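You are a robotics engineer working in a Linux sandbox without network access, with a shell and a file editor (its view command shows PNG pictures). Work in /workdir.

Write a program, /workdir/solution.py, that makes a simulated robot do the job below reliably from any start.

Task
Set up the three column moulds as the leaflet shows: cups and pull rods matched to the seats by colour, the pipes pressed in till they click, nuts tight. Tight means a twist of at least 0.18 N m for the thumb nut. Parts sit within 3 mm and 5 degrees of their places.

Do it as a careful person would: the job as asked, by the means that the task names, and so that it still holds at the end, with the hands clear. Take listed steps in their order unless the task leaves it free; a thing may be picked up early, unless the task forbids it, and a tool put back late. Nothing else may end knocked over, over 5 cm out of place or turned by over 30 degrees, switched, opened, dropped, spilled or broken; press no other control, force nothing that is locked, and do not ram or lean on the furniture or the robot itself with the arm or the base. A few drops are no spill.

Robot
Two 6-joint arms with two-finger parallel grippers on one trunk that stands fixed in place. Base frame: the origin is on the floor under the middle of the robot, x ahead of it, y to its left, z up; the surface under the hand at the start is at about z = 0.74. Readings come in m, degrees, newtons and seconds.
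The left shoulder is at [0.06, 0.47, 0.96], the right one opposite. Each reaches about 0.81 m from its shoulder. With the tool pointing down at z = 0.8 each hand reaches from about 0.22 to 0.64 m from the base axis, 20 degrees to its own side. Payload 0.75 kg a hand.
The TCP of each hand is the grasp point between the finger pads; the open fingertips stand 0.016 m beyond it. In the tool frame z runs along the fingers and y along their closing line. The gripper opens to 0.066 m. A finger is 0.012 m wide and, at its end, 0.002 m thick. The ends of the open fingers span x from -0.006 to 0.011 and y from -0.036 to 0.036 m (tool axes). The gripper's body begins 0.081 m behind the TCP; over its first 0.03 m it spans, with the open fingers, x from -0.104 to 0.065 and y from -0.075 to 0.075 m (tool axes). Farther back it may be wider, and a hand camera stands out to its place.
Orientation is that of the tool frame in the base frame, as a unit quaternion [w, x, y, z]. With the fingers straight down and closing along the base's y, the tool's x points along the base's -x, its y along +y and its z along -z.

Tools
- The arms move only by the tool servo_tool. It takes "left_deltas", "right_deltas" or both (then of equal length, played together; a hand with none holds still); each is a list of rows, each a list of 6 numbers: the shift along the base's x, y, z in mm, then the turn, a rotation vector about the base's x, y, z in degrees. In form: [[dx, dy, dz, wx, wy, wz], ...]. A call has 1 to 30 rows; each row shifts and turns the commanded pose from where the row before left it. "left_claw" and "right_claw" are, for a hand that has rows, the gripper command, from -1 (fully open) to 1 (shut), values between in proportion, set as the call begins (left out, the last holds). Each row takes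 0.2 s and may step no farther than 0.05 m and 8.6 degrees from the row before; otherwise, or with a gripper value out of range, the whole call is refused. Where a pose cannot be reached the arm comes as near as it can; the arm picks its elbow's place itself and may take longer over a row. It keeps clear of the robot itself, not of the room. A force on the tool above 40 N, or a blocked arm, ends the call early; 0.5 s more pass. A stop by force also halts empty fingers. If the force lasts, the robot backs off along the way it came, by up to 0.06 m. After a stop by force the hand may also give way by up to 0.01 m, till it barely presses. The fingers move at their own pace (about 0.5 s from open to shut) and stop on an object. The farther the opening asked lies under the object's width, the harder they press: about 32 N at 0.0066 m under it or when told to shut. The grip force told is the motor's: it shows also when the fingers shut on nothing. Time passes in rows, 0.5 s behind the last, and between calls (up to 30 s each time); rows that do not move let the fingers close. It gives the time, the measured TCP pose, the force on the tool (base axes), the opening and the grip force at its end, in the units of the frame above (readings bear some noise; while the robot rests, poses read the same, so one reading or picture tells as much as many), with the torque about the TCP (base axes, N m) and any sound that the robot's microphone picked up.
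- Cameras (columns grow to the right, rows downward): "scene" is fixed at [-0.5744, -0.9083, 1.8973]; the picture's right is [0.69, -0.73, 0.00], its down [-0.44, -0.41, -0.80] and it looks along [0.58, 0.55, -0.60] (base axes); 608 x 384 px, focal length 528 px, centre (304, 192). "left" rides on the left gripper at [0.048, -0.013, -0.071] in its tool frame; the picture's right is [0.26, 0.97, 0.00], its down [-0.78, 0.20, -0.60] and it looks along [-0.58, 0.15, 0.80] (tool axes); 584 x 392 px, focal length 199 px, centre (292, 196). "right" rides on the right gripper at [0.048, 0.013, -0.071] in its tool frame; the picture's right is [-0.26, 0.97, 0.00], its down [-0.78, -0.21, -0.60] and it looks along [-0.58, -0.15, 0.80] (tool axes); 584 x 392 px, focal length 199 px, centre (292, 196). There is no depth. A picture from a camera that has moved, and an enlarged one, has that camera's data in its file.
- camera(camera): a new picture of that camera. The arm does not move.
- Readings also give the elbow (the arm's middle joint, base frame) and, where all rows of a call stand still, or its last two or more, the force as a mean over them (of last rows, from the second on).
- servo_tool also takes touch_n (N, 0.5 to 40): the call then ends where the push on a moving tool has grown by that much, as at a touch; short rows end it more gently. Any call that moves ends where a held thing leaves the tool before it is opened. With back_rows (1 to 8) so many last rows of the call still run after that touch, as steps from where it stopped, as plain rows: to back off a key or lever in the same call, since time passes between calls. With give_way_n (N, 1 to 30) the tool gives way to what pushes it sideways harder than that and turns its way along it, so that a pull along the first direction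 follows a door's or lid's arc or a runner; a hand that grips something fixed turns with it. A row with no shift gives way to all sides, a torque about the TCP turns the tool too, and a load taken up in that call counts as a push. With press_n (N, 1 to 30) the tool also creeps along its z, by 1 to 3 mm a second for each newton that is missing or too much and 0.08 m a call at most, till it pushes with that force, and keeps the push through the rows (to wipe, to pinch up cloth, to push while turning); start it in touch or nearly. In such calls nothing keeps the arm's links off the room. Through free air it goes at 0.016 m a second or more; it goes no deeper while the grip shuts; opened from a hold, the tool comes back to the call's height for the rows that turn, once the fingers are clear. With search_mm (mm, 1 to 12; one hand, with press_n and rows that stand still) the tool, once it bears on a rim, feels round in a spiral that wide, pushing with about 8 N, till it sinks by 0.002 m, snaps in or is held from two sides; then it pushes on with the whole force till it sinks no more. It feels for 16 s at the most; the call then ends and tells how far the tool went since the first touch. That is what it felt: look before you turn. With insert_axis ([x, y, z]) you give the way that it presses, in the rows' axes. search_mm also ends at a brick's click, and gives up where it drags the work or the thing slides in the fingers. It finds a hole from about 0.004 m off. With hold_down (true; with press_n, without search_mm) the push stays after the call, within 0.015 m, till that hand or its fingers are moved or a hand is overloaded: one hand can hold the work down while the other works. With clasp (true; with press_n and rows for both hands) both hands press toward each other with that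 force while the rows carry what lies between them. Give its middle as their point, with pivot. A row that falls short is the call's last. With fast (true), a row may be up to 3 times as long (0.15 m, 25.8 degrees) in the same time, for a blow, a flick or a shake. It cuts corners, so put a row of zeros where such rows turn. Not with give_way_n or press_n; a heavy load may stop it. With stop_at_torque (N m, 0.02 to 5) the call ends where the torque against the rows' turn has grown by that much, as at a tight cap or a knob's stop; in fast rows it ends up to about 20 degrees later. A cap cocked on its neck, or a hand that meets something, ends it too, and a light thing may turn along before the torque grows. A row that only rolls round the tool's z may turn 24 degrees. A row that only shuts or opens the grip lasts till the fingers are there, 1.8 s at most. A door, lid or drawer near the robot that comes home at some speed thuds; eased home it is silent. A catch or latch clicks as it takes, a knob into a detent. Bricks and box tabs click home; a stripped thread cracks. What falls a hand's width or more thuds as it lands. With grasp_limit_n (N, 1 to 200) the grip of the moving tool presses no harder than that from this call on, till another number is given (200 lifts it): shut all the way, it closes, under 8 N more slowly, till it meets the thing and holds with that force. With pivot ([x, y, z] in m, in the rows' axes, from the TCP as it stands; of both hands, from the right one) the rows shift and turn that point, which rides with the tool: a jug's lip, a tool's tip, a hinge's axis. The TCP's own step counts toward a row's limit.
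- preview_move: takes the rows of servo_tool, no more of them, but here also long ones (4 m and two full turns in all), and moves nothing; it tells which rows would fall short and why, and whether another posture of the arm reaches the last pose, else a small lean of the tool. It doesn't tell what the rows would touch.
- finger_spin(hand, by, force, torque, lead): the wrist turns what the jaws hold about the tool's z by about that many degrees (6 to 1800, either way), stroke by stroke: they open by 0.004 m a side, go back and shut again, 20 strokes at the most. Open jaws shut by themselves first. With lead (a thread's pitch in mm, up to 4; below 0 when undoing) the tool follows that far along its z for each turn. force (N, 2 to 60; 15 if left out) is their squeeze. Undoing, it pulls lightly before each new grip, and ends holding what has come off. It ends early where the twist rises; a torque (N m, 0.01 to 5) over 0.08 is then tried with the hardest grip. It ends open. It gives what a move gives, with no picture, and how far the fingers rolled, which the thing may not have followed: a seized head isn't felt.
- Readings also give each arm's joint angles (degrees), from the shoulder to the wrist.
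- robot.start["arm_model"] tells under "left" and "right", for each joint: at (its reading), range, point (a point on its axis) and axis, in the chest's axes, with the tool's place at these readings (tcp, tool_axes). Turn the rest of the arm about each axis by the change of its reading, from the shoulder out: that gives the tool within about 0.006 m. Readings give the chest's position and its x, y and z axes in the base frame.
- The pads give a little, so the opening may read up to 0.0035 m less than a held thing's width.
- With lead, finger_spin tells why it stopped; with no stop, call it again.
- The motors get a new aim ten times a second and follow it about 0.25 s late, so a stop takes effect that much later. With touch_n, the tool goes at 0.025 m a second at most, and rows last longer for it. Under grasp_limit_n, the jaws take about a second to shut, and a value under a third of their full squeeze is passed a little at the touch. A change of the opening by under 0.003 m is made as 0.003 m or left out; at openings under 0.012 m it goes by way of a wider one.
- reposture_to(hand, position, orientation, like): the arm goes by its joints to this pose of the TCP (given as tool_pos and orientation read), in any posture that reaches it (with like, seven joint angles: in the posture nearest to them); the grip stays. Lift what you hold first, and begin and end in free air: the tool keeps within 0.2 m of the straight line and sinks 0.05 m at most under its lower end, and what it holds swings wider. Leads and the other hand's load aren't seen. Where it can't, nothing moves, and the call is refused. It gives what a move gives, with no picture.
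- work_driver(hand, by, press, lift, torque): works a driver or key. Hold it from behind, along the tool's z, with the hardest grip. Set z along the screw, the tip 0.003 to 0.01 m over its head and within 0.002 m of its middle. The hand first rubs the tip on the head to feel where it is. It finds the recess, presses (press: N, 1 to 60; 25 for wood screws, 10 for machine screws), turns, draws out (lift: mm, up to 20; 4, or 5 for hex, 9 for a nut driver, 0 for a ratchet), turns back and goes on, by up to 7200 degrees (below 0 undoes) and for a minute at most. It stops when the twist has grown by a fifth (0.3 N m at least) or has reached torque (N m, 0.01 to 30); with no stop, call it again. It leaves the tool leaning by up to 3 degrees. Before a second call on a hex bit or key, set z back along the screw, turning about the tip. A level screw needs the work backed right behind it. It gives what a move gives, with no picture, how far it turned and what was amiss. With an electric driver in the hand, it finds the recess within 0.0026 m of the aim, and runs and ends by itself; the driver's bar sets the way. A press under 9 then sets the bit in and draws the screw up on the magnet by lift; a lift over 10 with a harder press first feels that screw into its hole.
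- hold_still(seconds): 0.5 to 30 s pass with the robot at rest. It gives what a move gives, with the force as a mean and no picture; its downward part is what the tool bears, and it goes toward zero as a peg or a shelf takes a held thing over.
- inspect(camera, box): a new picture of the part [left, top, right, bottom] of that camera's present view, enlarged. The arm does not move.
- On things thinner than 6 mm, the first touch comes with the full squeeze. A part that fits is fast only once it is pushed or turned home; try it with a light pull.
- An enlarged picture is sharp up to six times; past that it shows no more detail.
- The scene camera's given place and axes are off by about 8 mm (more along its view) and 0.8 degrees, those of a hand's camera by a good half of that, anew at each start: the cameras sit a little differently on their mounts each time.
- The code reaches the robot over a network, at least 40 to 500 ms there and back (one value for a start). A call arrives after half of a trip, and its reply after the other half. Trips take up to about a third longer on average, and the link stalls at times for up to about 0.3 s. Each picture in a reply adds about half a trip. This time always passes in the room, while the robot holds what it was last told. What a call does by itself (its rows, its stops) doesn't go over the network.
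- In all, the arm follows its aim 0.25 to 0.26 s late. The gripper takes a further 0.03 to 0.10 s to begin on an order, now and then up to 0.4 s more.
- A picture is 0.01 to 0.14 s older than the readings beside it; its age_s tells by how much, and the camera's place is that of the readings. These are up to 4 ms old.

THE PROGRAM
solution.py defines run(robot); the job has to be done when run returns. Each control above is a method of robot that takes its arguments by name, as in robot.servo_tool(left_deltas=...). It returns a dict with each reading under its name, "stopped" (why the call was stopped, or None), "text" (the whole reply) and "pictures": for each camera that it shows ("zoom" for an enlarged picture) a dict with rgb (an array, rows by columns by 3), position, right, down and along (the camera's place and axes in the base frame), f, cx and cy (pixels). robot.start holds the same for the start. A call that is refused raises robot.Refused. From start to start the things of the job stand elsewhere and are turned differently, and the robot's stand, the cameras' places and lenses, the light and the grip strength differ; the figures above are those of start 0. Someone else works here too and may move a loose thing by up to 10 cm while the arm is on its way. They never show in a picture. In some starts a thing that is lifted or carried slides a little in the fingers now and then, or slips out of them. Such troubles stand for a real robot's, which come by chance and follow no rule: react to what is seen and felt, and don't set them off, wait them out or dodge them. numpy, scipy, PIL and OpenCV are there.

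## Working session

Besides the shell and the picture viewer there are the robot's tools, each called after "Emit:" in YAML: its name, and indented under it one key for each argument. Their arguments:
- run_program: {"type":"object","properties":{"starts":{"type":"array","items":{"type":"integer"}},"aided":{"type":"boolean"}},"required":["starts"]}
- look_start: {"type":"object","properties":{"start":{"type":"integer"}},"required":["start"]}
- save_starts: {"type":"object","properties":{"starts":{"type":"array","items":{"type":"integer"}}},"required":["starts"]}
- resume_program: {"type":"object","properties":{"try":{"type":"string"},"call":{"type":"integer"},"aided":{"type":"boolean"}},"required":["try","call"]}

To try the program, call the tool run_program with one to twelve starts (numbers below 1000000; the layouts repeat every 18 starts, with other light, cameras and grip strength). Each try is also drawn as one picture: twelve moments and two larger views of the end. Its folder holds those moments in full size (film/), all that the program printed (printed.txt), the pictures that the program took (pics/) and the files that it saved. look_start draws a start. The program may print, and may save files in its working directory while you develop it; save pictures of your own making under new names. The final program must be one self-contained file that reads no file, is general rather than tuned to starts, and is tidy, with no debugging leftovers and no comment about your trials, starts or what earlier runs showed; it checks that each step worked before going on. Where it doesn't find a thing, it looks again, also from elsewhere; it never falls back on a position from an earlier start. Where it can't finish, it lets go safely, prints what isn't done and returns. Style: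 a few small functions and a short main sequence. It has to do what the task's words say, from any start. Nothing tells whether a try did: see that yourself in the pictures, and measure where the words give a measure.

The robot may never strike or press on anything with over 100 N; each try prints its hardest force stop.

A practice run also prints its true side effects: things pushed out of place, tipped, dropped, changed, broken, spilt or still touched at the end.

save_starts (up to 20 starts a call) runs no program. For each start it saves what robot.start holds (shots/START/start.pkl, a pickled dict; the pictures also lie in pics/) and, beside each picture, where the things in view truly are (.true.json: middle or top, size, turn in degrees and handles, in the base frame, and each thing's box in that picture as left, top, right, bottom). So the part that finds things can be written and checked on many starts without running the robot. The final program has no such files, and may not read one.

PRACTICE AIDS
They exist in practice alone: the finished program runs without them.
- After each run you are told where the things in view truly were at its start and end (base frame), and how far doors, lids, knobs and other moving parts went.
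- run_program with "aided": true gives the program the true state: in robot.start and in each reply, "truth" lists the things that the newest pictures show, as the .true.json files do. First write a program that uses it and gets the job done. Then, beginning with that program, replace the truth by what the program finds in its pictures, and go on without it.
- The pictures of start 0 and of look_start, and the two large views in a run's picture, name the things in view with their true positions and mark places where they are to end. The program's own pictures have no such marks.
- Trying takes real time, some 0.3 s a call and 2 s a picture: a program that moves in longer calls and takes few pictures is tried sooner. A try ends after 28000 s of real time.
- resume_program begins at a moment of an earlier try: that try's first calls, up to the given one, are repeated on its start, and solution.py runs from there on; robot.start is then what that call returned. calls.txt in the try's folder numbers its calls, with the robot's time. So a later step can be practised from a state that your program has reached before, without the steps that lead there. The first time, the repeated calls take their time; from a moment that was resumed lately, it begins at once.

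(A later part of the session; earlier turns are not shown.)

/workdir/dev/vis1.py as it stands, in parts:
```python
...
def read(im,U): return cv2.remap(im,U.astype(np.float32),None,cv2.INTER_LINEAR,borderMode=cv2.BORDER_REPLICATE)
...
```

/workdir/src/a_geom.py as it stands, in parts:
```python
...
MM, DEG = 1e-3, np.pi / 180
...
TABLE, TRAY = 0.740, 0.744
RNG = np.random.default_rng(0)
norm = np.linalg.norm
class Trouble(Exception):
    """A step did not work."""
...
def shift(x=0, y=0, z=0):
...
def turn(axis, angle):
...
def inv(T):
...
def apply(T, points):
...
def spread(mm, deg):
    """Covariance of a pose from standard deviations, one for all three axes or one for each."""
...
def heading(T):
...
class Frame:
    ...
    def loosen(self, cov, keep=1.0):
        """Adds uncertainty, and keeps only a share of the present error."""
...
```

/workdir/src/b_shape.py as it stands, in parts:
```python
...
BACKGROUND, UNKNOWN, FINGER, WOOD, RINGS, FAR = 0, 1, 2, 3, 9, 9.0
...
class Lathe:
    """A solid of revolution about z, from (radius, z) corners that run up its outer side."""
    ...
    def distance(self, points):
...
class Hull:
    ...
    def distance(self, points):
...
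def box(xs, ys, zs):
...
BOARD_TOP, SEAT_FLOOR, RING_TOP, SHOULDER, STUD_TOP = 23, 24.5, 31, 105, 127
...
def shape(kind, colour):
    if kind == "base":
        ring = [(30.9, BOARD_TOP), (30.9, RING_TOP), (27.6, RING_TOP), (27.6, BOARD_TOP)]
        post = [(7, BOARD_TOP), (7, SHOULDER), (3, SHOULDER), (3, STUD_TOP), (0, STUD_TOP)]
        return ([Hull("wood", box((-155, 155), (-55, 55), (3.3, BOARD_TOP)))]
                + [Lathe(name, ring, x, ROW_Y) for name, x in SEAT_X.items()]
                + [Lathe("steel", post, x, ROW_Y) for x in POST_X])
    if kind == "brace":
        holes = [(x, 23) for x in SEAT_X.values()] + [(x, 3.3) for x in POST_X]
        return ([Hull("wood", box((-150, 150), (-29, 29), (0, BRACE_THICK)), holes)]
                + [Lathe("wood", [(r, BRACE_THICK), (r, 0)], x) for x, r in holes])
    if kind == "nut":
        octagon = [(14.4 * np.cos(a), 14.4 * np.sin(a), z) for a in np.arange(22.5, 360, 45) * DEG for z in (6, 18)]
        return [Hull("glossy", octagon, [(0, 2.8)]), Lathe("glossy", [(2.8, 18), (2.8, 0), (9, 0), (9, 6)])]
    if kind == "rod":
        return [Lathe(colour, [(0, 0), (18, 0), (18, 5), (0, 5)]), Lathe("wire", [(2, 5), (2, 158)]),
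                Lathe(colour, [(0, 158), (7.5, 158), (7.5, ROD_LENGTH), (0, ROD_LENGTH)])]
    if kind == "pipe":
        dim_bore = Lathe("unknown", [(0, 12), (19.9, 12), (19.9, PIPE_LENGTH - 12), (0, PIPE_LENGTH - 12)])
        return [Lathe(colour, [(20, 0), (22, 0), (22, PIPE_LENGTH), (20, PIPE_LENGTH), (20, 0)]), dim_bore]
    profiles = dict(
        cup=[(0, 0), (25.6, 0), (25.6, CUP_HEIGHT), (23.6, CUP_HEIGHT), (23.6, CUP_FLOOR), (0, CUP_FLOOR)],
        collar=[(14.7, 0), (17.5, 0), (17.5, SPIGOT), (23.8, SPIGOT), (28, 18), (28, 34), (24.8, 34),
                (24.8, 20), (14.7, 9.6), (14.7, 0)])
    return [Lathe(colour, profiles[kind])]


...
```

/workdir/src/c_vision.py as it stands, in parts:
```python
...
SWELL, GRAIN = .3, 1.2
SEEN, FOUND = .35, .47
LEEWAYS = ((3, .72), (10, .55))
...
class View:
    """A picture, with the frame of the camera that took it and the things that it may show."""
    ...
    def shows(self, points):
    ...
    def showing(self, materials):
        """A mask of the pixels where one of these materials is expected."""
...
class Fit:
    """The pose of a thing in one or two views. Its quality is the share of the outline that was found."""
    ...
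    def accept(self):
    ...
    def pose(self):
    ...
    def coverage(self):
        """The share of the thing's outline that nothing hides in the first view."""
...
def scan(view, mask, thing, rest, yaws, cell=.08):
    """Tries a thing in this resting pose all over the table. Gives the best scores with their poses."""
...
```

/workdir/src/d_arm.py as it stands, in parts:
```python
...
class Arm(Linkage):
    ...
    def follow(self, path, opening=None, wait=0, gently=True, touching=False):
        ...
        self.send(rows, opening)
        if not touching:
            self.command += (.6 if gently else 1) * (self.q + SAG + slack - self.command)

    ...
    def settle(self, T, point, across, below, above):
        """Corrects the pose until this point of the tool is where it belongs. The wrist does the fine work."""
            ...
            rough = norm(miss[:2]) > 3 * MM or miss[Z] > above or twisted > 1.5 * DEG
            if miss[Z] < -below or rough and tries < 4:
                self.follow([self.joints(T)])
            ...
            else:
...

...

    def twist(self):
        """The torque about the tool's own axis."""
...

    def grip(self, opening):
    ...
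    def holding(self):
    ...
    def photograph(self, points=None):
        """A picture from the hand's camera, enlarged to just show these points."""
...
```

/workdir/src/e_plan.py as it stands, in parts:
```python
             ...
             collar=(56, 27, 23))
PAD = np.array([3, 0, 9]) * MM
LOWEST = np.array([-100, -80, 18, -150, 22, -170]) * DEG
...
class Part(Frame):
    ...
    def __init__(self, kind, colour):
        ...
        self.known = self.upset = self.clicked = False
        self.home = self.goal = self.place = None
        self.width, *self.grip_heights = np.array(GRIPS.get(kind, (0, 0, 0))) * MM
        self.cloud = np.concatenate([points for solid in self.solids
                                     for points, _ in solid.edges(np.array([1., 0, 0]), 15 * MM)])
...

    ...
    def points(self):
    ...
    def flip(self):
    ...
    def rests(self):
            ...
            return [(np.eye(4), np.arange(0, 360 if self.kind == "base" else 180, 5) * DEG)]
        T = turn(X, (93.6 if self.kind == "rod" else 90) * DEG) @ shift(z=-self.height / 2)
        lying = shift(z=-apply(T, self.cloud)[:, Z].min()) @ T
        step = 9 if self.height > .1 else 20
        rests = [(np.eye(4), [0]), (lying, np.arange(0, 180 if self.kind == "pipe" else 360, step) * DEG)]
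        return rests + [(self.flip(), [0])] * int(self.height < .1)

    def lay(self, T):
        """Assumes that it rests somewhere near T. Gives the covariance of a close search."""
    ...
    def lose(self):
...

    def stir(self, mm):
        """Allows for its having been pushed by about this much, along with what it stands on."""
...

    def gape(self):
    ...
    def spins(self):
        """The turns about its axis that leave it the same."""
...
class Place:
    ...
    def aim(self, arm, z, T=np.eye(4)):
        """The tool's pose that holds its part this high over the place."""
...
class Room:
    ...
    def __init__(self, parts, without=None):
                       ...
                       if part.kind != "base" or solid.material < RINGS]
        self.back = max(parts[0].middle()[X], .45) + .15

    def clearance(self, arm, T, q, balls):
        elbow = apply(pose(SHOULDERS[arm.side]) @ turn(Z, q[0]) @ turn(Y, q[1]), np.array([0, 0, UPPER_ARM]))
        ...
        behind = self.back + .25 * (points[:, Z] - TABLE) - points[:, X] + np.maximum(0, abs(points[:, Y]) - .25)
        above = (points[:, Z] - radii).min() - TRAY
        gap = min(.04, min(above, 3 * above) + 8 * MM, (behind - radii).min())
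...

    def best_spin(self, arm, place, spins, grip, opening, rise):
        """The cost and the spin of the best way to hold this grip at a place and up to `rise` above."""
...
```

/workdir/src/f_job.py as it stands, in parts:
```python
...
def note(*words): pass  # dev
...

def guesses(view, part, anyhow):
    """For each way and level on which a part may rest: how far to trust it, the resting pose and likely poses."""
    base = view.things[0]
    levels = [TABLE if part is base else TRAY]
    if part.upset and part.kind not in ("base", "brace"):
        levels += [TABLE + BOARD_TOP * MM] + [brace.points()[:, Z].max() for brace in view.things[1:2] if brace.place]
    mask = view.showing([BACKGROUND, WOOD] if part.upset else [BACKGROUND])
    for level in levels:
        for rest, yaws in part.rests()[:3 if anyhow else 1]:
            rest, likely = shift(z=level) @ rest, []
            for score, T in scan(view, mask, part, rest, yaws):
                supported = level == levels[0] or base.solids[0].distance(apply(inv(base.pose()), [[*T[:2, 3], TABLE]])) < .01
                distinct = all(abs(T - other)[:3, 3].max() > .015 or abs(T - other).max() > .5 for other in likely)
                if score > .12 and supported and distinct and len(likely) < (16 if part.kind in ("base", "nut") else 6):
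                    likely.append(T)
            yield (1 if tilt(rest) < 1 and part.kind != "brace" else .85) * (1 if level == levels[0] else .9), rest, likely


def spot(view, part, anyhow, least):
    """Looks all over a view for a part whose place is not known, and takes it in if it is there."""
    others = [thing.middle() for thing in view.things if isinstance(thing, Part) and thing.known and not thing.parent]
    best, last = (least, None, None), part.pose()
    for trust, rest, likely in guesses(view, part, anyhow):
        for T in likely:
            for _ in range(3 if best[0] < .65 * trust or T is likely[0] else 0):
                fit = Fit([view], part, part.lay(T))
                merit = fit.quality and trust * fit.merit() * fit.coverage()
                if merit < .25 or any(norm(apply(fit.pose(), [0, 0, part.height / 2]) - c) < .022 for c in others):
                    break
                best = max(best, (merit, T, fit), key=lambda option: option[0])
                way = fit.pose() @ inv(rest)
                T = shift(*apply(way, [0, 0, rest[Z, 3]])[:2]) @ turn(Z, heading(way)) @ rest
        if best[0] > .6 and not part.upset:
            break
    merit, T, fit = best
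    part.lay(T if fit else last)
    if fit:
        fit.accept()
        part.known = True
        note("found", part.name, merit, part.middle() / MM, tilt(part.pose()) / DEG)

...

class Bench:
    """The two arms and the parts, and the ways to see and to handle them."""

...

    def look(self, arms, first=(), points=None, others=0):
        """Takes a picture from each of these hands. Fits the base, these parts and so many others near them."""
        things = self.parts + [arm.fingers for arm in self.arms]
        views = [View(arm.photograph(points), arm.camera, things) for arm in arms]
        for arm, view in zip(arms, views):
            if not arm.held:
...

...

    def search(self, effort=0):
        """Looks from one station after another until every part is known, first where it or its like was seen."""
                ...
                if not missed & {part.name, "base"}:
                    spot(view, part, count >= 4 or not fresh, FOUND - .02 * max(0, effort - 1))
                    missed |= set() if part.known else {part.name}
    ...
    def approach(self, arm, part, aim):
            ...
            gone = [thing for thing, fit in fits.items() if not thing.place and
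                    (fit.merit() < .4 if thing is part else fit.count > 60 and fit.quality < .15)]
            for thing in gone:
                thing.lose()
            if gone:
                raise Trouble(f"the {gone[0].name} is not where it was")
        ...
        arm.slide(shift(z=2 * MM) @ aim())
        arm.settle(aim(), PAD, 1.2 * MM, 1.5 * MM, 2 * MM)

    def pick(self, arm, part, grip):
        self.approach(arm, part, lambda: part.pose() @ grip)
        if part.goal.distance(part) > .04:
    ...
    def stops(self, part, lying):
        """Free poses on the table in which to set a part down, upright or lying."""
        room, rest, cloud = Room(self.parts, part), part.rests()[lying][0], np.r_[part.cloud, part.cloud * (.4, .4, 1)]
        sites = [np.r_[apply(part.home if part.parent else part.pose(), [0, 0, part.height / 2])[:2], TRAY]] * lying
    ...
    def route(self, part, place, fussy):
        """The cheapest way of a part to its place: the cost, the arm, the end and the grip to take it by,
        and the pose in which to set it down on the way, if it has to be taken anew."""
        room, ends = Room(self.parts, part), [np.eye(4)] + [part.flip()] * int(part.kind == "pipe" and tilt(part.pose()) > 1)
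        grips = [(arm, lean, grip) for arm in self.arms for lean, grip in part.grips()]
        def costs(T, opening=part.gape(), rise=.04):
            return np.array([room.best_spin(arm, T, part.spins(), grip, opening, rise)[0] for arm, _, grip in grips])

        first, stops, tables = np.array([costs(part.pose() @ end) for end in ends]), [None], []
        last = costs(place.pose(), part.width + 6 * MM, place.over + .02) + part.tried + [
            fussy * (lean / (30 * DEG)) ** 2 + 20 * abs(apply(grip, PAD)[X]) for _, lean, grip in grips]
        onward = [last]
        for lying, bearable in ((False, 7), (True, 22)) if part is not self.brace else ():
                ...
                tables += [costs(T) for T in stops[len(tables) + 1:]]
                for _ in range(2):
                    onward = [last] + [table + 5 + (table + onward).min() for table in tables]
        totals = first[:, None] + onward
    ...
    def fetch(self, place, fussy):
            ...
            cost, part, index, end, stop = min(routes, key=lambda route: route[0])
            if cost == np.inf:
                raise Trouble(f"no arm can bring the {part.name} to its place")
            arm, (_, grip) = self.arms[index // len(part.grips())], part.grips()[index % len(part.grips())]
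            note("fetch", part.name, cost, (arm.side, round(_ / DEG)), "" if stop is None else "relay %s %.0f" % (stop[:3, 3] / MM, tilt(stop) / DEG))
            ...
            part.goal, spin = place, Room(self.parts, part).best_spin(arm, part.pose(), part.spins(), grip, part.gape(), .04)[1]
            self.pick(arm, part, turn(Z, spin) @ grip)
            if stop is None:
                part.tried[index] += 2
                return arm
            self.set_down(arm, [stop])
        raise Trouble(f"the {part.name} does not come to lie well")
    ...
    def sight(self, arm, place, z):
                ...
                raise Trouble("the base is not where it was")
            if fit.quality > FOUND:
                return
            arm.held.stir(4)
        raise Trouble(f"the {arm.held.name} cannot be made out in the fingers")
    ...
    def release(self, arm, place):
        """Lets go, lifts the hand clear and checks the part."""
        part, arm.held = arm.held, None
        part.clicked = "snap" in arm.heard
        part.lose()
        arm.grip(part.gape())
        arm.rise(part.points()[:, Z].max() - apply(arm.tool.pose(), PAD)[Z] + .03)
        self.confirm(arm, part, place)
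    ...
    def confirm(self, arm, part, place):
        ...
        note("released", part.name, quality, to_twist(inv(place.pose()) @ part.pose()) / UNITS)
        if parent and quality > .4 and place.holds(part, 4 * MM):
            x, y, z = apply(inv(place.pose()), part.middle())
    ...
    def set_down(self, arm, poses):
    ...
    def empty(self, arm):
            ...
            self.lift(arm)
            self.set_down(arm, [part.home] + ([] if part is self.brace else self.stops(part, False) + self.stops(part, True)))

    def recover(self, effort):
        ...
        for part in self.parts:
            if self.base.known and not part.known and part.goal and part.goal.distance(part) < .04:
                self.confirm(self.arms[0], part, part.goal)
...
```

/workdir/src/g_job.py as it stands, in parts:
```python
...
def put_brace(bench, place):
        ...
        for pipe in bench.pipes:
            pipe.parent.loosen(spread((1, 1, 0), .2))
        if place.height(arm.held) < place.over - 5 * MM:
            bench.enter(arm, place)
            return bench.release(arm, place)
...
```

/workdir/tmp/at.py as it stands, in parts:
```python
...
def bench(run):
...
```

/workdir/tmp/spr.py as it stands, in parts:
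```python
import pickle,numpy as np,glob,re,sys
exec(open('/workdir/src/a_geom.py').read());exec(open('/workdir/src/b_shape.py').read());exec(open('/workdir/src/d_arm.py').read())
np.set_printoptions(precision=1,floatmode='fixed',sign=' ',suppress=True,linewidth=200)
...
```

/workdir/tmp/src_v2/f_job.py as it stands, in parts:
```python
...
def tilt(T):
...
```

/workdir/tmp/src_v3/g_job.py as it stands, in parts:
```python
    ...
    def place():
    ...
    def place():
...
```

```bash
cd /workdir; cp -r src tmp/src023; python3 - <<'E'
import re
def sub(f,a,b):
    s=open('src/'+f).read();assert s.count(a)==1,(f,a,s.count(a));open('src/'+f,'w').write(s.replace(a,b))
sub('b_shape.py','Lathe("wire", [(2, 5), (2, 158)])','Lathe("wire", [(1.75, 5), (1.75, 158)])')
sub('c_vision.py','SEEN, FOUND = .35, .47','SEEN, FOUND, SURE = .35, .47, .65')
# arm
sub('d_arm.py','''        if not touching:
            self.command +=''','''        if not touching and not self.pressing():
            self.command +=''')
sub('d_arm.py','''            if miss[Z] < -below or rough and tries < 4:''','''            if self.pressing() and miss[Z] > -below:
                break
            if miss[Z] < -below or rough and tries < 4:''')
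sub('d_arm.py','''    def twist(self):''','''    def pressing(self):
        """Whether the tool bears on something, by more than the joints' friction can feign."""
        return self.reply[self.side + "_force"][Z] > 10

    def twist(self):''')
# parts
sub('e_plan.py','''PAD = np''','''# The tilts, in degrees, at which a part can come to rest.
TILTS = dict(cup=(0, 90, 180), pipe=(0, 90), nut=(0, 54, 90, 180), rod=(0, 93.6), collar=(0, 59, 90, 180))
PAD = np''')
sub('e_plan.py','''        T = turn(X, (93.6 if self.kind == "rod" else 90) * DEG) @ shift(z=-self.height / 2)
        lying = shift(z=-apply(T, self.cloud)[:, Z].min()) @ T
        step = 9 if self.height > .1 else 20
        rests = [(np.eye(4), [0]), (lying, np.arange(0, 180 if self.kind == "pipe" else 360, step) * DEG)]
        return rests + [(self.flip(), [0])] * int(self.height < .1)
''','''        yaws = np.arange(0, 180 if self.kind == "pipe" else 360, 9 if self.height > .1 else 20) * DEG
        poses = {deg: turn(X, deg * DEG) @ shift(z=-self.height / 2) for deg in TILTS[self.kind]}
        return [(shift(z=-apply(T, self.cloud)[:, Z].min()) @ T, yaws if deg % 180 else [0]) for deg, T in poses.items()]
''')
sub('e_plan.py','''        self.home = self.goal = self.place = None
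''','''        self.home = self.goal = self.place = None
        self.misses = []
''')
sub('e_plan.py','''        self.back = max(parts[0].middle()[X], .45) + .15
''','''        self.back = max(parts[0].middle()[X], .45) + .15
        self.floor = np.clip(without.points()[:, Z].min(), TABLE, TRAY) if without else TRAY
''')
sub('e_plan.py','above = (points[:, Z] - radii).min() - TRAY','above = (points[:, Z] - radii).min() - self.floor')
# looking
s=open('src/f_job.py').read()
a,b=s.index('def guesses('),s.index('class Bench:')
s=s[:a]+'''def guesses(view, part, anyhow):
    """For each way and level on which a part may rest: how far to trust it, the resting pose and likely poses."""
    base, brace = view.things[:2]
    levels = [TABLE if part is base else TRAY]
    if part.upset and part not in (base, brace):
        levels += [TABLE + BOARD_TOP * MM] + [brace.points()[:, Z].max()] * bool(brace.place)
    mask = view.showing([BACKGROUND, WOOD] if part.upset else [BACKGROUND])
    for level in levels:
        for rest, yaws in part.rests()[:None if anyhow else 1]:
            rest, likely = shift(z=level) @ rest, []
            for score, T in scan(view, mask, part, rest, yaws):
                supported = level == levels[0] or base.solids[0].distance(apply(inv(base.pose()), [[*T[:2, 3], TABLE]])) < .01
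                distinct = all(abs(T - other)[:3, 3].max() > .015 or abs(T - other).max() > .5 for other in likely)
                if score > .12 and supported and distinct and len(likely) < (16 if part.kind in ("base", "nut") else 6):
                    likely.append(T)
            yield (1 if tilt(rest) < .1 and part is not brace else .88) * (1 if level == levels[0] else .9), rest, likely


def spot(view, part, anyhow):
    """The places at which a view may show a lost part, the best first: the merit, the middle, the guess and its fit."""
    taken = [thing.middle() for thing in view.things[2:] if isinstance(thing, Part) and thing.known]
    finds, best = [], 0
    for trust, rest, likely in guesses(view, part, anyhow):
        for T in likely:
            for _ in range(3 if best < SURE * trust or T is likely[0] else 0):
                fit = Fit([view], part, part.lay(T))
                merit = fit.quality and trust * fit.merit() * fit.coverage()
                if merit < .25:
                    break
                middle, way = apply(fit.pose(), [0, 0, part.height / 2]), fit.pose() @ inv(rest)
                if all(norm(middle - other) > .022 for other in taken):
                    finds.append((merit * .85 ** sum(norm(middle - miss) < .015 for miss in part.misses), middle, T, fit))
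                    best = max(best, finds[-1][0])
                T = shift(*apply(way, [0, 0, rest[Z, 3]])[:2]) @ turn(Z, heading(way)) @ rest
        if best > SURE and not part.upset:
            break
    finds.sort(key=lambda find: -find[0])
    return [find for i, find in enumerate(finds) if all(norm(find[1] - better[1]) > .03 for better in finds[:i])]


def stations(jitter):
    """Places to look at the table from: the side, the tool's pose and the corners of what it shows."""
    for x, z, lean, near, far, ys in ((.3, 1.14, 14, .25, .65, (-.07, -.31, .1, .27)),
                                      (.3, 1.03, 2, .21, .46, (-.04, -.22, -.4, .06, .22, .38)),
                                      (.43, 1.02, 16, .38, .65, (-.1, -.25, -.42, .1, .25, .4))):
        for y in ys + RNG.uniform(-jitter, jitter, len(ys)):
            corners = box((near, far), (y - .17, y + .17), [TRAY]) + [(far - .055, y, .9)]
            yield "left" if y > 0 else "right", shift(x, y, z) @ turn(Y, np.pi - lean * DEG), np.array(corners)


'''+s[b:]
open('src/f_job.py','w').write(s)
sub('f_job.py','''        things = self.parts + [arm.fingers for arm in self.arms]
        views = [View(arm.photograph(points), arm.camera, things) for arm in arms]
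''','''        views = [self.view(arm, points) for arm in arms]
''')
sub('f_job.py','''    def look(self, arms''','''    def view(self, arm, points):
        return View(arm.photograph(points), arm.camera, self.parts + [arm.fingers for arm in self.arms])

    def look(self, arms''')
sub('f_job.py','''    def search(self, effort=0):''','''    def find(self, arm, view, part, anyhow):
        """Looks all over a view for a lost part. Doubtful finds are decided in enlarged pictures."""
        last, finds = part.pose(), spot(view, part, anyhow)
        if finds and finds[0][0] < SURE:
            doubtful, finds = [find for find in finds[:3] if find[0] > SEEN + .03], []
            for _, middle, T, _ in doubtful:
                if all(find[0] < SURE for find in finds):
                    finds += spot(self.view(arm, apply(T, part.cloud)), part, anyhow)
                    note("closer", part.name, _d[0] if (_d := [f for f in doubtful if f[1] is middle][0]) else 0, middle / MM, *[(round(f[0], 2), f[1] / MM, round(tilt(f[2]) / DEG)) for f in finds[-2:]])
        merit, _, T, fit = max(finds + [(FOUND, None, last, None)], key=lambda find: find[0])
        part.lay(T)
        if fit:
            fit.accept()
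            part.known = True
            note("found", part.name, merit, part.middle() / MM, tilt(part.pose()) / DEG)

    def search(self, effort=0):''')
sub('f_job.py','''spot(view, part, count >= 4 or not fresh, FOUND - .02 * max(0, effort - 1))''','''self.find(arm, view, part, count >= 4 or not fresh)''')
sub('f_job.py','''(fit.merit() < .4 if thing is part else fit.count > 60 and fit.quality < .15)]
            for thing in gone:
                thing.lose()
''','''(fit.merit() < .3 if thing is part else fit.count > 60 and fit.quality < .15)]
            for thing in gone:
                thing.miss()
''')
sub('e_plan.py','''    def stir(self, mm):''','''    def miss(self):
        """Gives it up where it was thought to be, and trusts a new find there less."""
        self.misses.append(self.middle())
        self.lose()

    def stir(self, mm):''')
sub('f_job.py','''        arm.settle(aim(), PAD, 1.2 * MM, 1.5 * MM, 2 * MM)
''','''        arm.settle(aim(), PAD, 1.2 * MM, 1.5 * MM, 2 * MM)
        if (arm.tool.pose() - aim())[Z, 3] > 6 * MM:
            raise Trouble(f"the hand does not get down to the {part.name}")
''')
sub('f_job.py','''            return np.array([room.best_spin(arm, T, part.spins(), grip, opening, rise)[0] for arm, _, grip in grips])
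''','''            return part.tried + [room.best_spin(arm, T, part.spins(), grip, opening, rise)[0] for arm, _, grip in grips]
''')
sub('f_job.py','''        last = costs(place.pose(), part.width + 6 * MM, place.over + .02) + part.tried + [
            fussy * (lean / (30 * DEG)) ** 2 + 20 * abs(apply(grip, PAD)[X]) for _, lean, grip in grips]
''','''        last = costs(place.pose(), part.width + 6 * MM, place.over + .02) + [
            fussy * (lean / (30 * DEG)) ** 2 + 6 * (lean < 0) + 20 * abs(apply(grip, PAD)[X]) for _, lean, grip in grips]
''')
sub('f_job.py','''        and the pose in which to set it down on the way, if it has to be taken anew."""''','''        and the pose in which to set it down on the way, if it has to be taken anew.
        A hand that leans backward is avoided, since the part then hides its own foot from the camera."""''')
sub('f_job.py','''            if cost == np.inf:
                raise Trouble(f"no arm can bring''','''            if cost == np.inf:
                part.miss()
                raise Trouble(f"no arm can bring''')
sub('f_job.py','''            self.pick(arm, part, turn(Z, spin) @ grip)
            if stop is None:
                part.tried[index] += 2
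                return arm
''','''            part.tried[index] += 1
            self.pick(arm, part, turn(Z, spin) @ grip)
            if stop is None:
                return arm
''')
sub('f_job.py','''        for _ in range(2):
            if not arm.holding():''','''        for enough in (FOUND, SEEN):
            if not arm.holding():''')
sub('f_job.py','''            if fit.quality > FOUND:
                return
            arm.held.stir(4)''','''            if fit.quality > enough:
                return
            arm.held.stir(3)''')
sub('f_job.py','''        part, arm.held = arm.held, None
        part.clicked = "snap" in arm.heard
        part.lose()
        arm.grip(part.gape())
''','''        part, arm.held, T = arm.held, None, arm.tool.pose()
        part.clicked = "snap" in arm.heard
        part.lose()
        arm.grip(part.gape())
        arm.settle(T, PAD, 2.5 * MM, 6 * MM, 6 * MM)
''')
sub('f_job.py','if parent and quality > .4 and','if parent and quality > SEEN and')
sub('f_job.py','''            self.set_down(arm, [part.home] + ([] if part is self.brace else self.stops(part, False) + self.stops(part, True)))
''','''            homes = [part.home] * int(tilt(part.home) < 4 * DEG or part is self.brace)
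            self.set_down(arm, homes + ([] if part is self.brace else self.stops(part, False) + self.stops(part, True)))
''')
sub('f_job.py','''not part.known and part.goal and part.goal.distance(part) < .04:''','''not part.known and part.goal and not part.goal.part and part.goal.distance(part) < .04:''')
sub('f_job.py','''part.rests()[lying][0], np.r_''','''part.rests()[lying + (lying and part.kind in ("nut", "collar"))][0], np.r_''')
sub('g_job.py','''            pipe.parent.loosen(spread((1, 1, 0), .2))
''','''            pipe.parent.loosen(spread((1, 1, 0), .2))
        bench.brace.loosen(spread((0, 0, 2), (4, 0, 0)))
''')
E
./build y_dev.py; cat tmp/mk; cat tmp/s1.out tmp/s2.out
```

```text
#!/bin/bash
cd /workdir; ./build y_dev.py && (timeout 550 python3 tmp/mock.py 0 1 2 3 4 5 6 7 8 2>&1 | cut -c1-330 | head -20 > tmp/o1 & timeout 550 python3 tmp/mock.py 9 10 11 12 13 14 15 16 17 2>&1 | cut -c1-330| head -20 > tmp/o2; wait; cat tmp/o1 tmp/o2)
023_start12 replayed 790 of 790
023_start6 replayed 1206 of 1206
023_start14 replayed 1247 of 1247
023_start10 replayed 913 of 913
```

```bash
cd /workdir; ls; ls src; wc -l src/*.py; cat tmp/s1.out tmp/s2.out | tail -20; ps aux | grep -c snap.py
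```

```text
__pycache__
build
dev
lg
log.txt
pics
runs
shots
solution.py
src
start0
tmp
vw
a_geom.py
b_shape.py
c_vision.py
d_arm.py
e_plan.py
f_job.py
g_job.py
y_dev.py
y_scen.py
z_exp.py
z_exp2.py
z_fine.py
z_hyst.py
z_sur.py
   128 src/a_geom.py
   140 src/b_shape.py
   260 src/c_vision.py
   190 src/d_arm.py
   211 src/e_plan.py
   405 src/f_job.py
   243 src/g_job.py
    71 src/y_dev.py
    16 src/y_scen.py
    67 src/z_exp.py
    76 src/z_exp2.py
    42 src/z_fine.py
    38 src/z_hyst.py
     8 src/z_sur.py
  1895 total
023_start12 replayed 790 of 790
023_start6 replayed 1206 of 1206
023_start3 replayed 749 of 749
023_start14 replayed 1247 of 1247
023_start10 replayed 913 of 913
3
```

```bash
cd /workdir; cat src/a_geom.py src/b_shape.py
```

```text
"""Sets up the three column moulds: cups, pipes, brace, thumb nuts, pull rods and collars.

Parts are found by fitting edge models to the hand cameras' pictures. One Kalman filter holds the
poses of all parts together with the errors of the arms and cameras, so every picture also
calibrates the robot. Lengths are in metres and angles in radians, but shapes are given in mm.
"""
import cv2
import numpy as np
from scipy.linalg import block_diag
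from scipy.spatial import ConvexHull
from scipy.spatial.transform import Rotation

MM, DEG = 1e-3, np.pi / 180
X, Y, Z = 0, 1, 2
TABLE, TRAY = 0.740, 0.744
RNG = np.random.default_rng(0)
norm = np.linalg.norm


class Trouble(Exception):
    """A step did not work."""


# ---------------------------------------------------------------- poses

def pose(position=(0, 0, 0), axes=np.eye(3)):
    T = np.eye(4)
    T[:3, :3], T[:3, 3] = axes, position
    return T


def shift(x=0, y=0, z=0):
    return pose((x, y, z))


def turn(axis, angle):
    T, i, j = np.eye(4), (axis + 1) % 3, (axis + 2) % 3
    T[i, i] = T[j, j] = np.cos(angle)
    T[j, i] = np.sin(angle)
    T[i, j] = -T[j, i]
    return T


def inv(T):
    return pose(-T[:3, 3] @ T[:3, :3], T[:3, :3].T)


def apply(T, points):
    return points @ T[:3, :3].T + T[:3, 3]


def from_twist(twist):
    return pose(twist[:3], cv2.Rodrigues(np.array(twist[3:], float))[0])


def to_twist(T):
    return np.r_[T[:3, 3], Rotation.from_matrix(T[:3, :3]).as_rotvec()]


def adjoint(T):
    A = np.zeros((6, 6))
    x, y, z = T[:3, 3]
    A[:3, :3] = A[3:, 3:] = T[:3, :3]
    A[:3, 3:] = np.array([[0, -z, y], [z, 0, -x], [-y, x, 0]]) @ T[:3, :3]
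    return A


def spread(mm, deg):
    """Covariance of a pose from standard deviations, one for all three axes or one for each."""
    return np.diag(np.r_[np.full(3, MM) * mm, np.full(3, DEG) * deg] ** 2)


def about(T, cov):
    """A covariance that is given for a frame at pose T, as it holds for the origin."""
    return adjoint(T) @ cov @ adjoint(T).T


def tilt(T):
    return np.arccos(np.clip(T[Z, Z], -1, 1))


def heading(T):
    return np.arctan2(T[Y, X], T[X, X])


class Frame:
    """A pose relative to a parent frame, or to the room. All frames share one error covariance."""
    frames, cov = [], np.zeros((0, 0))

    def __init__(self, parent, nominal, cov):
        self.parent, self.nominal, self.fix = parent, nominal, np.eye(4)
        self.slot = slice(len(Frame.cov), len(Frame.cov) + 6)
        Frame.frames.append(self)
        Frame.cov = block_diag(Frame.cov, cov)

    def pose(self):
        T = self.nominal @ self.fix
        return self.parent.pose() @ T if self.parent else T

    def jacobian(self, other):
        """How the errors of all frames show in this frame's pose as seen from the other."""
        J, back = np.zeros((6, len(Frame.cov))), inv(self.pose())
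        for frame, sign in ((self, 1), (other, -1)):
            while frame:
                J[:, frame.slot] += sign * adjoint(back @ frame.pose())
                frame = frame.parent
        return J

    def loosen(self, cov, keep=1.0):
        """Adds uncertainty, and keeps only a share of the present error."""
        Frame.cov[self.slot] *= keep
        Frame.cov[:, self.slot] *= keep
        Frame.cov[self.slot, self.slot] += cov

    def put(self, parent, nominal, cov):
        self.parent, self.nominal, self.fix = parent, nominal, np.eye(4)
        self.loosen(cov, keep=0)

    @staticmethod
    def observe(J, change, before, after):
        """Takes in a fit that moved these relative poses by `change` and narrowed their covariance."""
        gain = Frame.cov @ J.T @ np.linalg.inv(before)
        narrowing, errors = gain @ (before - after) @ gain.T, gain @ change
        Frame.cov = Frame.cov - (narrowing + narrowing.T) / 2
        for frame in Frame.frames:
            frame.fix = frame.fix @ from_twist(errors[frame.slot])


# ---------------------------------------------------------------- shapes

# The look of each material, and of an average background: log brightness, log R/G, log G/B.
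MATERIALS = dict(background=(0, -.2, 0), unknown=(0, 0, 0), finger=(-1, 0, 0), wood=(0, .3, .35),
                 steel=(0, .1, 0), wire=(-.3, .1, 0), white=(.4, 0, 0), black=(-.6, 0, 0), glossy=(-.18, .1, -.17),
                 pink=(0, .6, -.2), yellow=(0, .3, .9), blue=(0, -.45, -.4))
CONTRAST = np.array(list(MATERIALS.values()))
BACKGROUND, UNKNOWN, FINGER, WOOD, RINGS, FAR = 0, 1, 2, 3, 9, 9.0


def segment(a, b, step):
    length = norm(b - a)
    n = max(2, int(length / step))
    return a + np.outer((np.arange(n) + .5) / n, b - a), np.tile((b - a) / length, (n, 1))


class Lathe:
    """A solid of revolution about z, from (radius, z) corners that run up its outer side."""

    def __init__(self, material, profile, x=0, y=0):
        self.material = list(MATERIALS).index(material)
        self.profile, self.origin = np.array(profile) * MM, np.array([x, y, 0]) * MM
        r, z = self.profile.T
        self.centre = self.origin + [0, 0, (z.min() + z.max()) / 2]
        self.half = np.array([r.max(), np.ptp(z) / 2])
        self.radius = norm(self.half)

    def edges(self, eye, step):
        """Points and tangents of the corner circles, and of the outline as seen from the eye."""
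        eye = eye - self.origin
        for r, z in np.unique(self.profile[self.profile[:, 0] > 0], axis=0):
            a = np.linspace(0, 2 * np.pi, max(12, int(2 * np.pi * r / step)), endpoint=False)
            cos, sin = np.cos(a), np.sin(a)
            yield self.origin + np.c_[r * cos, r * sin, 0 * a + z], np.c_[-sin, cos, 0 * a]
        for (r0, z0), (r1, z1) in zip(self.profile, self.profile[1:]):
            cos = (r0 + (r1 - r0) / (z1 - z0) * (eye[Z] - z0)) / norm(eye[:2]) if z1 > z0 else 1
            for side in (-1, 1) if abs(cos) < 1 else ():
                a = np.arctan2(eye[Y], eye[X]) + side * np.arccos(cos)
                ends = [self.origin + [r * np.cos(a), r * np.sin(a), z] for r, z in ((r0, z0), (r1, z1))]
                yield segment(*ends, step)

    def cast(self, eye, rays):
        """Where each ray first hits, in ray lengths, and the z part of the normal there."""
        eye, (dx, dy, dz) = eye - self.origin, rays.T
        (r0, z0), (r1, z1) = self.profile[:-1].T[..., None], self.profile[1:].T[..., None]
        flat = z0 == z1
        slope = (r1 - r0) / np.where(flat, 1, z1 - z0)
        r = r0 + slope * (eye[Z] - z0)
        a = dx * dx + dy * dy - (slope * dz) ** 2
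        b = dx * eye[X] + dy * eye[Y] - slope * r * dz
        root = np.sqrt(b * b - a * (eye[:2] @ eye[:2] - r * r))
        t = np.where(flat, (z0 - eye[Z]) / dz, (-b - np.sign(z1 - z0) * root) / a)
        r, z = np.hypot(eye[X] + t * dx, eye[Y] + t * dy), eye[Z] + t * dz
        t = np.where((np.where(flat, (r - r0) * (r - r1), (z - z0) * (z - z1)) < 0) & (t > 0), t, FAR)
        return t.min(0), ((r0 - r1) / np.hypot(r1 - r0, z1 - z0))[t.argmin(0), 0]

    def distance(self, points):
        d = points - self.centre
        return np.maximum(np.hypot(d[:, X], d[:, Y]) - self.half[0], abs(d[:, Z]) - self.half[1])


class Hull:
    """A convex solid, with (x, radius) holes along z."""

    def __init__(self, material, corners, holes=()):
        self.material = list(MATERIALS).index(material)
        self.corners, self.holes = np.array(corners) * MM, np.reshape(holes, (-1, 2)) * MM
        self.centre = self.corners.mean(0)
        self.radius = norm(self.corners - self.centre, axis=1).max()
        self.planes = np.unique(ConvexHull(self.corners).equations.round(7), axis=0)
        on = abs(self.corners @ self.planes[:, :3].T + self.planes[:, 3]) < 1e-5
        self.lines = [(i, j) for i in range(len(on)) for j in range(i) if (on[i] & on[j]).sum() > 1]

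    def edges(self, eye, step):
        for i, j in self.lines:
            yield segment(self.corners[i], self.corners[j], step)

    def cast(self, eye, rays):
        along = self.planes[:, :3] @ rays.T
        t = -(self.planes @ np.r_[eye, 1])[:, None] / along
        entries = np.where(along < 0, t, -FAR)
        near = entries.max(0)
        hit = (near > 0) & (near < np.where(along > 0, t, FAR).min(0))
        for x, r in self.holes:
            hit &= np.hypot(eye[X] + near * rays[:, X] - x, eye[Y] + near * rays[:, Y]) > r
        return np.where(hit, near, FAR), self.planes[entries.argmax(0), Z]

    def distance(self, points):
        return (points @ self.planes[:, :3].T + self.planes[:, 3]).max(1)


def box(xs, ys, zs):
    return [(x, y, z) for x in xs for y in ys for z in zs]


SEAT_X = dict(pink=-72, yellow=0, blue=72)
POST_X, ROW_Y = (-137, 137), 3
BOARD_TOP, SEAT_FLOOR, RING_TOP, SHOULDER, STUD_TOP = 23, 24.5, 31, 105, 127
CUP_FLOOR, PIPE_STOP, CUP_HEIGHT, PIPE_LENGTH, ROD_LENGTH = 2.2, 3.7, 24, 120, 178
BRACE_THICK, SPIGOT, PITCH = 10, 10, 1


def shape(kind, colour):
    if kind == "base":
        ring = [(30.9, BOARD_TOP), (30.9, RING_TOP), (27.6, RING_TOP), (27.6, BOARD_TOP)]
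        post = [(7, BOARD_TOP), (7, SHOULDER), (3, SHOULDER), (3, STUD_TOP), (0, STUD_TOP)]
        return ([Hull("wood", box((-155, 155), (-55, 55), (3.3, BOARD_TOP)))]
                + [Lathe(name, ring, x, ROW_Y) for name, x in SEAT_X.items()]
                + [Lathe("steel", post, x, ROW_Y) for x in POST_X])
    if kind == "brace":
        holes = [(x, 23) for x in SEAT_X.values()] + [(x, 3.3) for x in POST_X]
        return ([Hull("wood", box((-150, 150), (-29, 29), (0, BRACE_THICK)), holes)]
                + [Lathe("wood", [(r, BRACE_THICK), (r, 0)], x) for x, r in holes])
    if kind == "nut":
        octagon = [(14.4 * np.cos(a), 14.4 * np.sin(a), z) for a in np.arange(22.5, 360, 45) * DEG for z in (6, 18)]
        return [Hull("glossy", octagon, [(0, 2.8)]), Lathe("glossy", [(2.8, 18), (2.8, 0), (9, 0), (9, 6)])]
    if kind == "rod":
        return [Lathe(colour, [(0, 0), (18, 0), (18, 5), (0, 5)]), Lathe("wire", [(1.75, 5), (1.75, 158)]),
                Lathe(colour, [(0, 158), (7.5, 158), (7.5, ROD_LENGTH), (0, ROD_LENGTH)])]
    if kind == "pipe":
        dim_bore = Lathe("unknown", [(0, 12), (19.9, 12), (19.9, PIPE_LENGTH - 12), (0, PIPE_LENGTH - 12)])
        return [Lathe(colour, [(20, 0), (22, 0), (22, PIPE_LENGTH), (20, PIPE_LENGTH), (20, 0)]), dim_bore]
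    profiles = dict(
        cup=[(0, 0), (25.6, 0), (25.6, CUP_HEIGHT), (23.6, CUP_HEIGHT), (23.6, CUP_FLOOR), (0, CUP_FLOOR)],
        collar=[(14.7, 0), (17.5, 0), (17.5, SPIGOT), (23.8, SPIGOT), (28, 18), (28, 34), (24.8, 34),
                (24.8, 20), (14.7, 9.6), (14.7, 0)])
    return [Lathe(colour, profiles[kind])]


BODY = Hull("unknown", box((-104, 65), (-30, 30), (-81, -240)) + box((-35, 35), (-75, 75), (-81, -240)))


def hand_shape(opening):
    """A hand in the tool frame: the fingertips, whose outline is known, and masks for the rest."""
    tip = box((-1.4, 8.3), (0, 2.2), [16]) + box((-16.8, 17.7), (4.1, 20), [-28])
    rest = box((-12, 19), (2, 20), [-13]) + box((-20, 33), (2, 34), [-36]) + box((-30, 26), (4, 44), [-80])
    return [Hull(material, [(x, side * (y + opening / MM / 2), z) for x, y, z in corners])
            for material, corners in (("finger", tip), ("unknown", rest)) for side in (-1, 1)] + [BODY]
```

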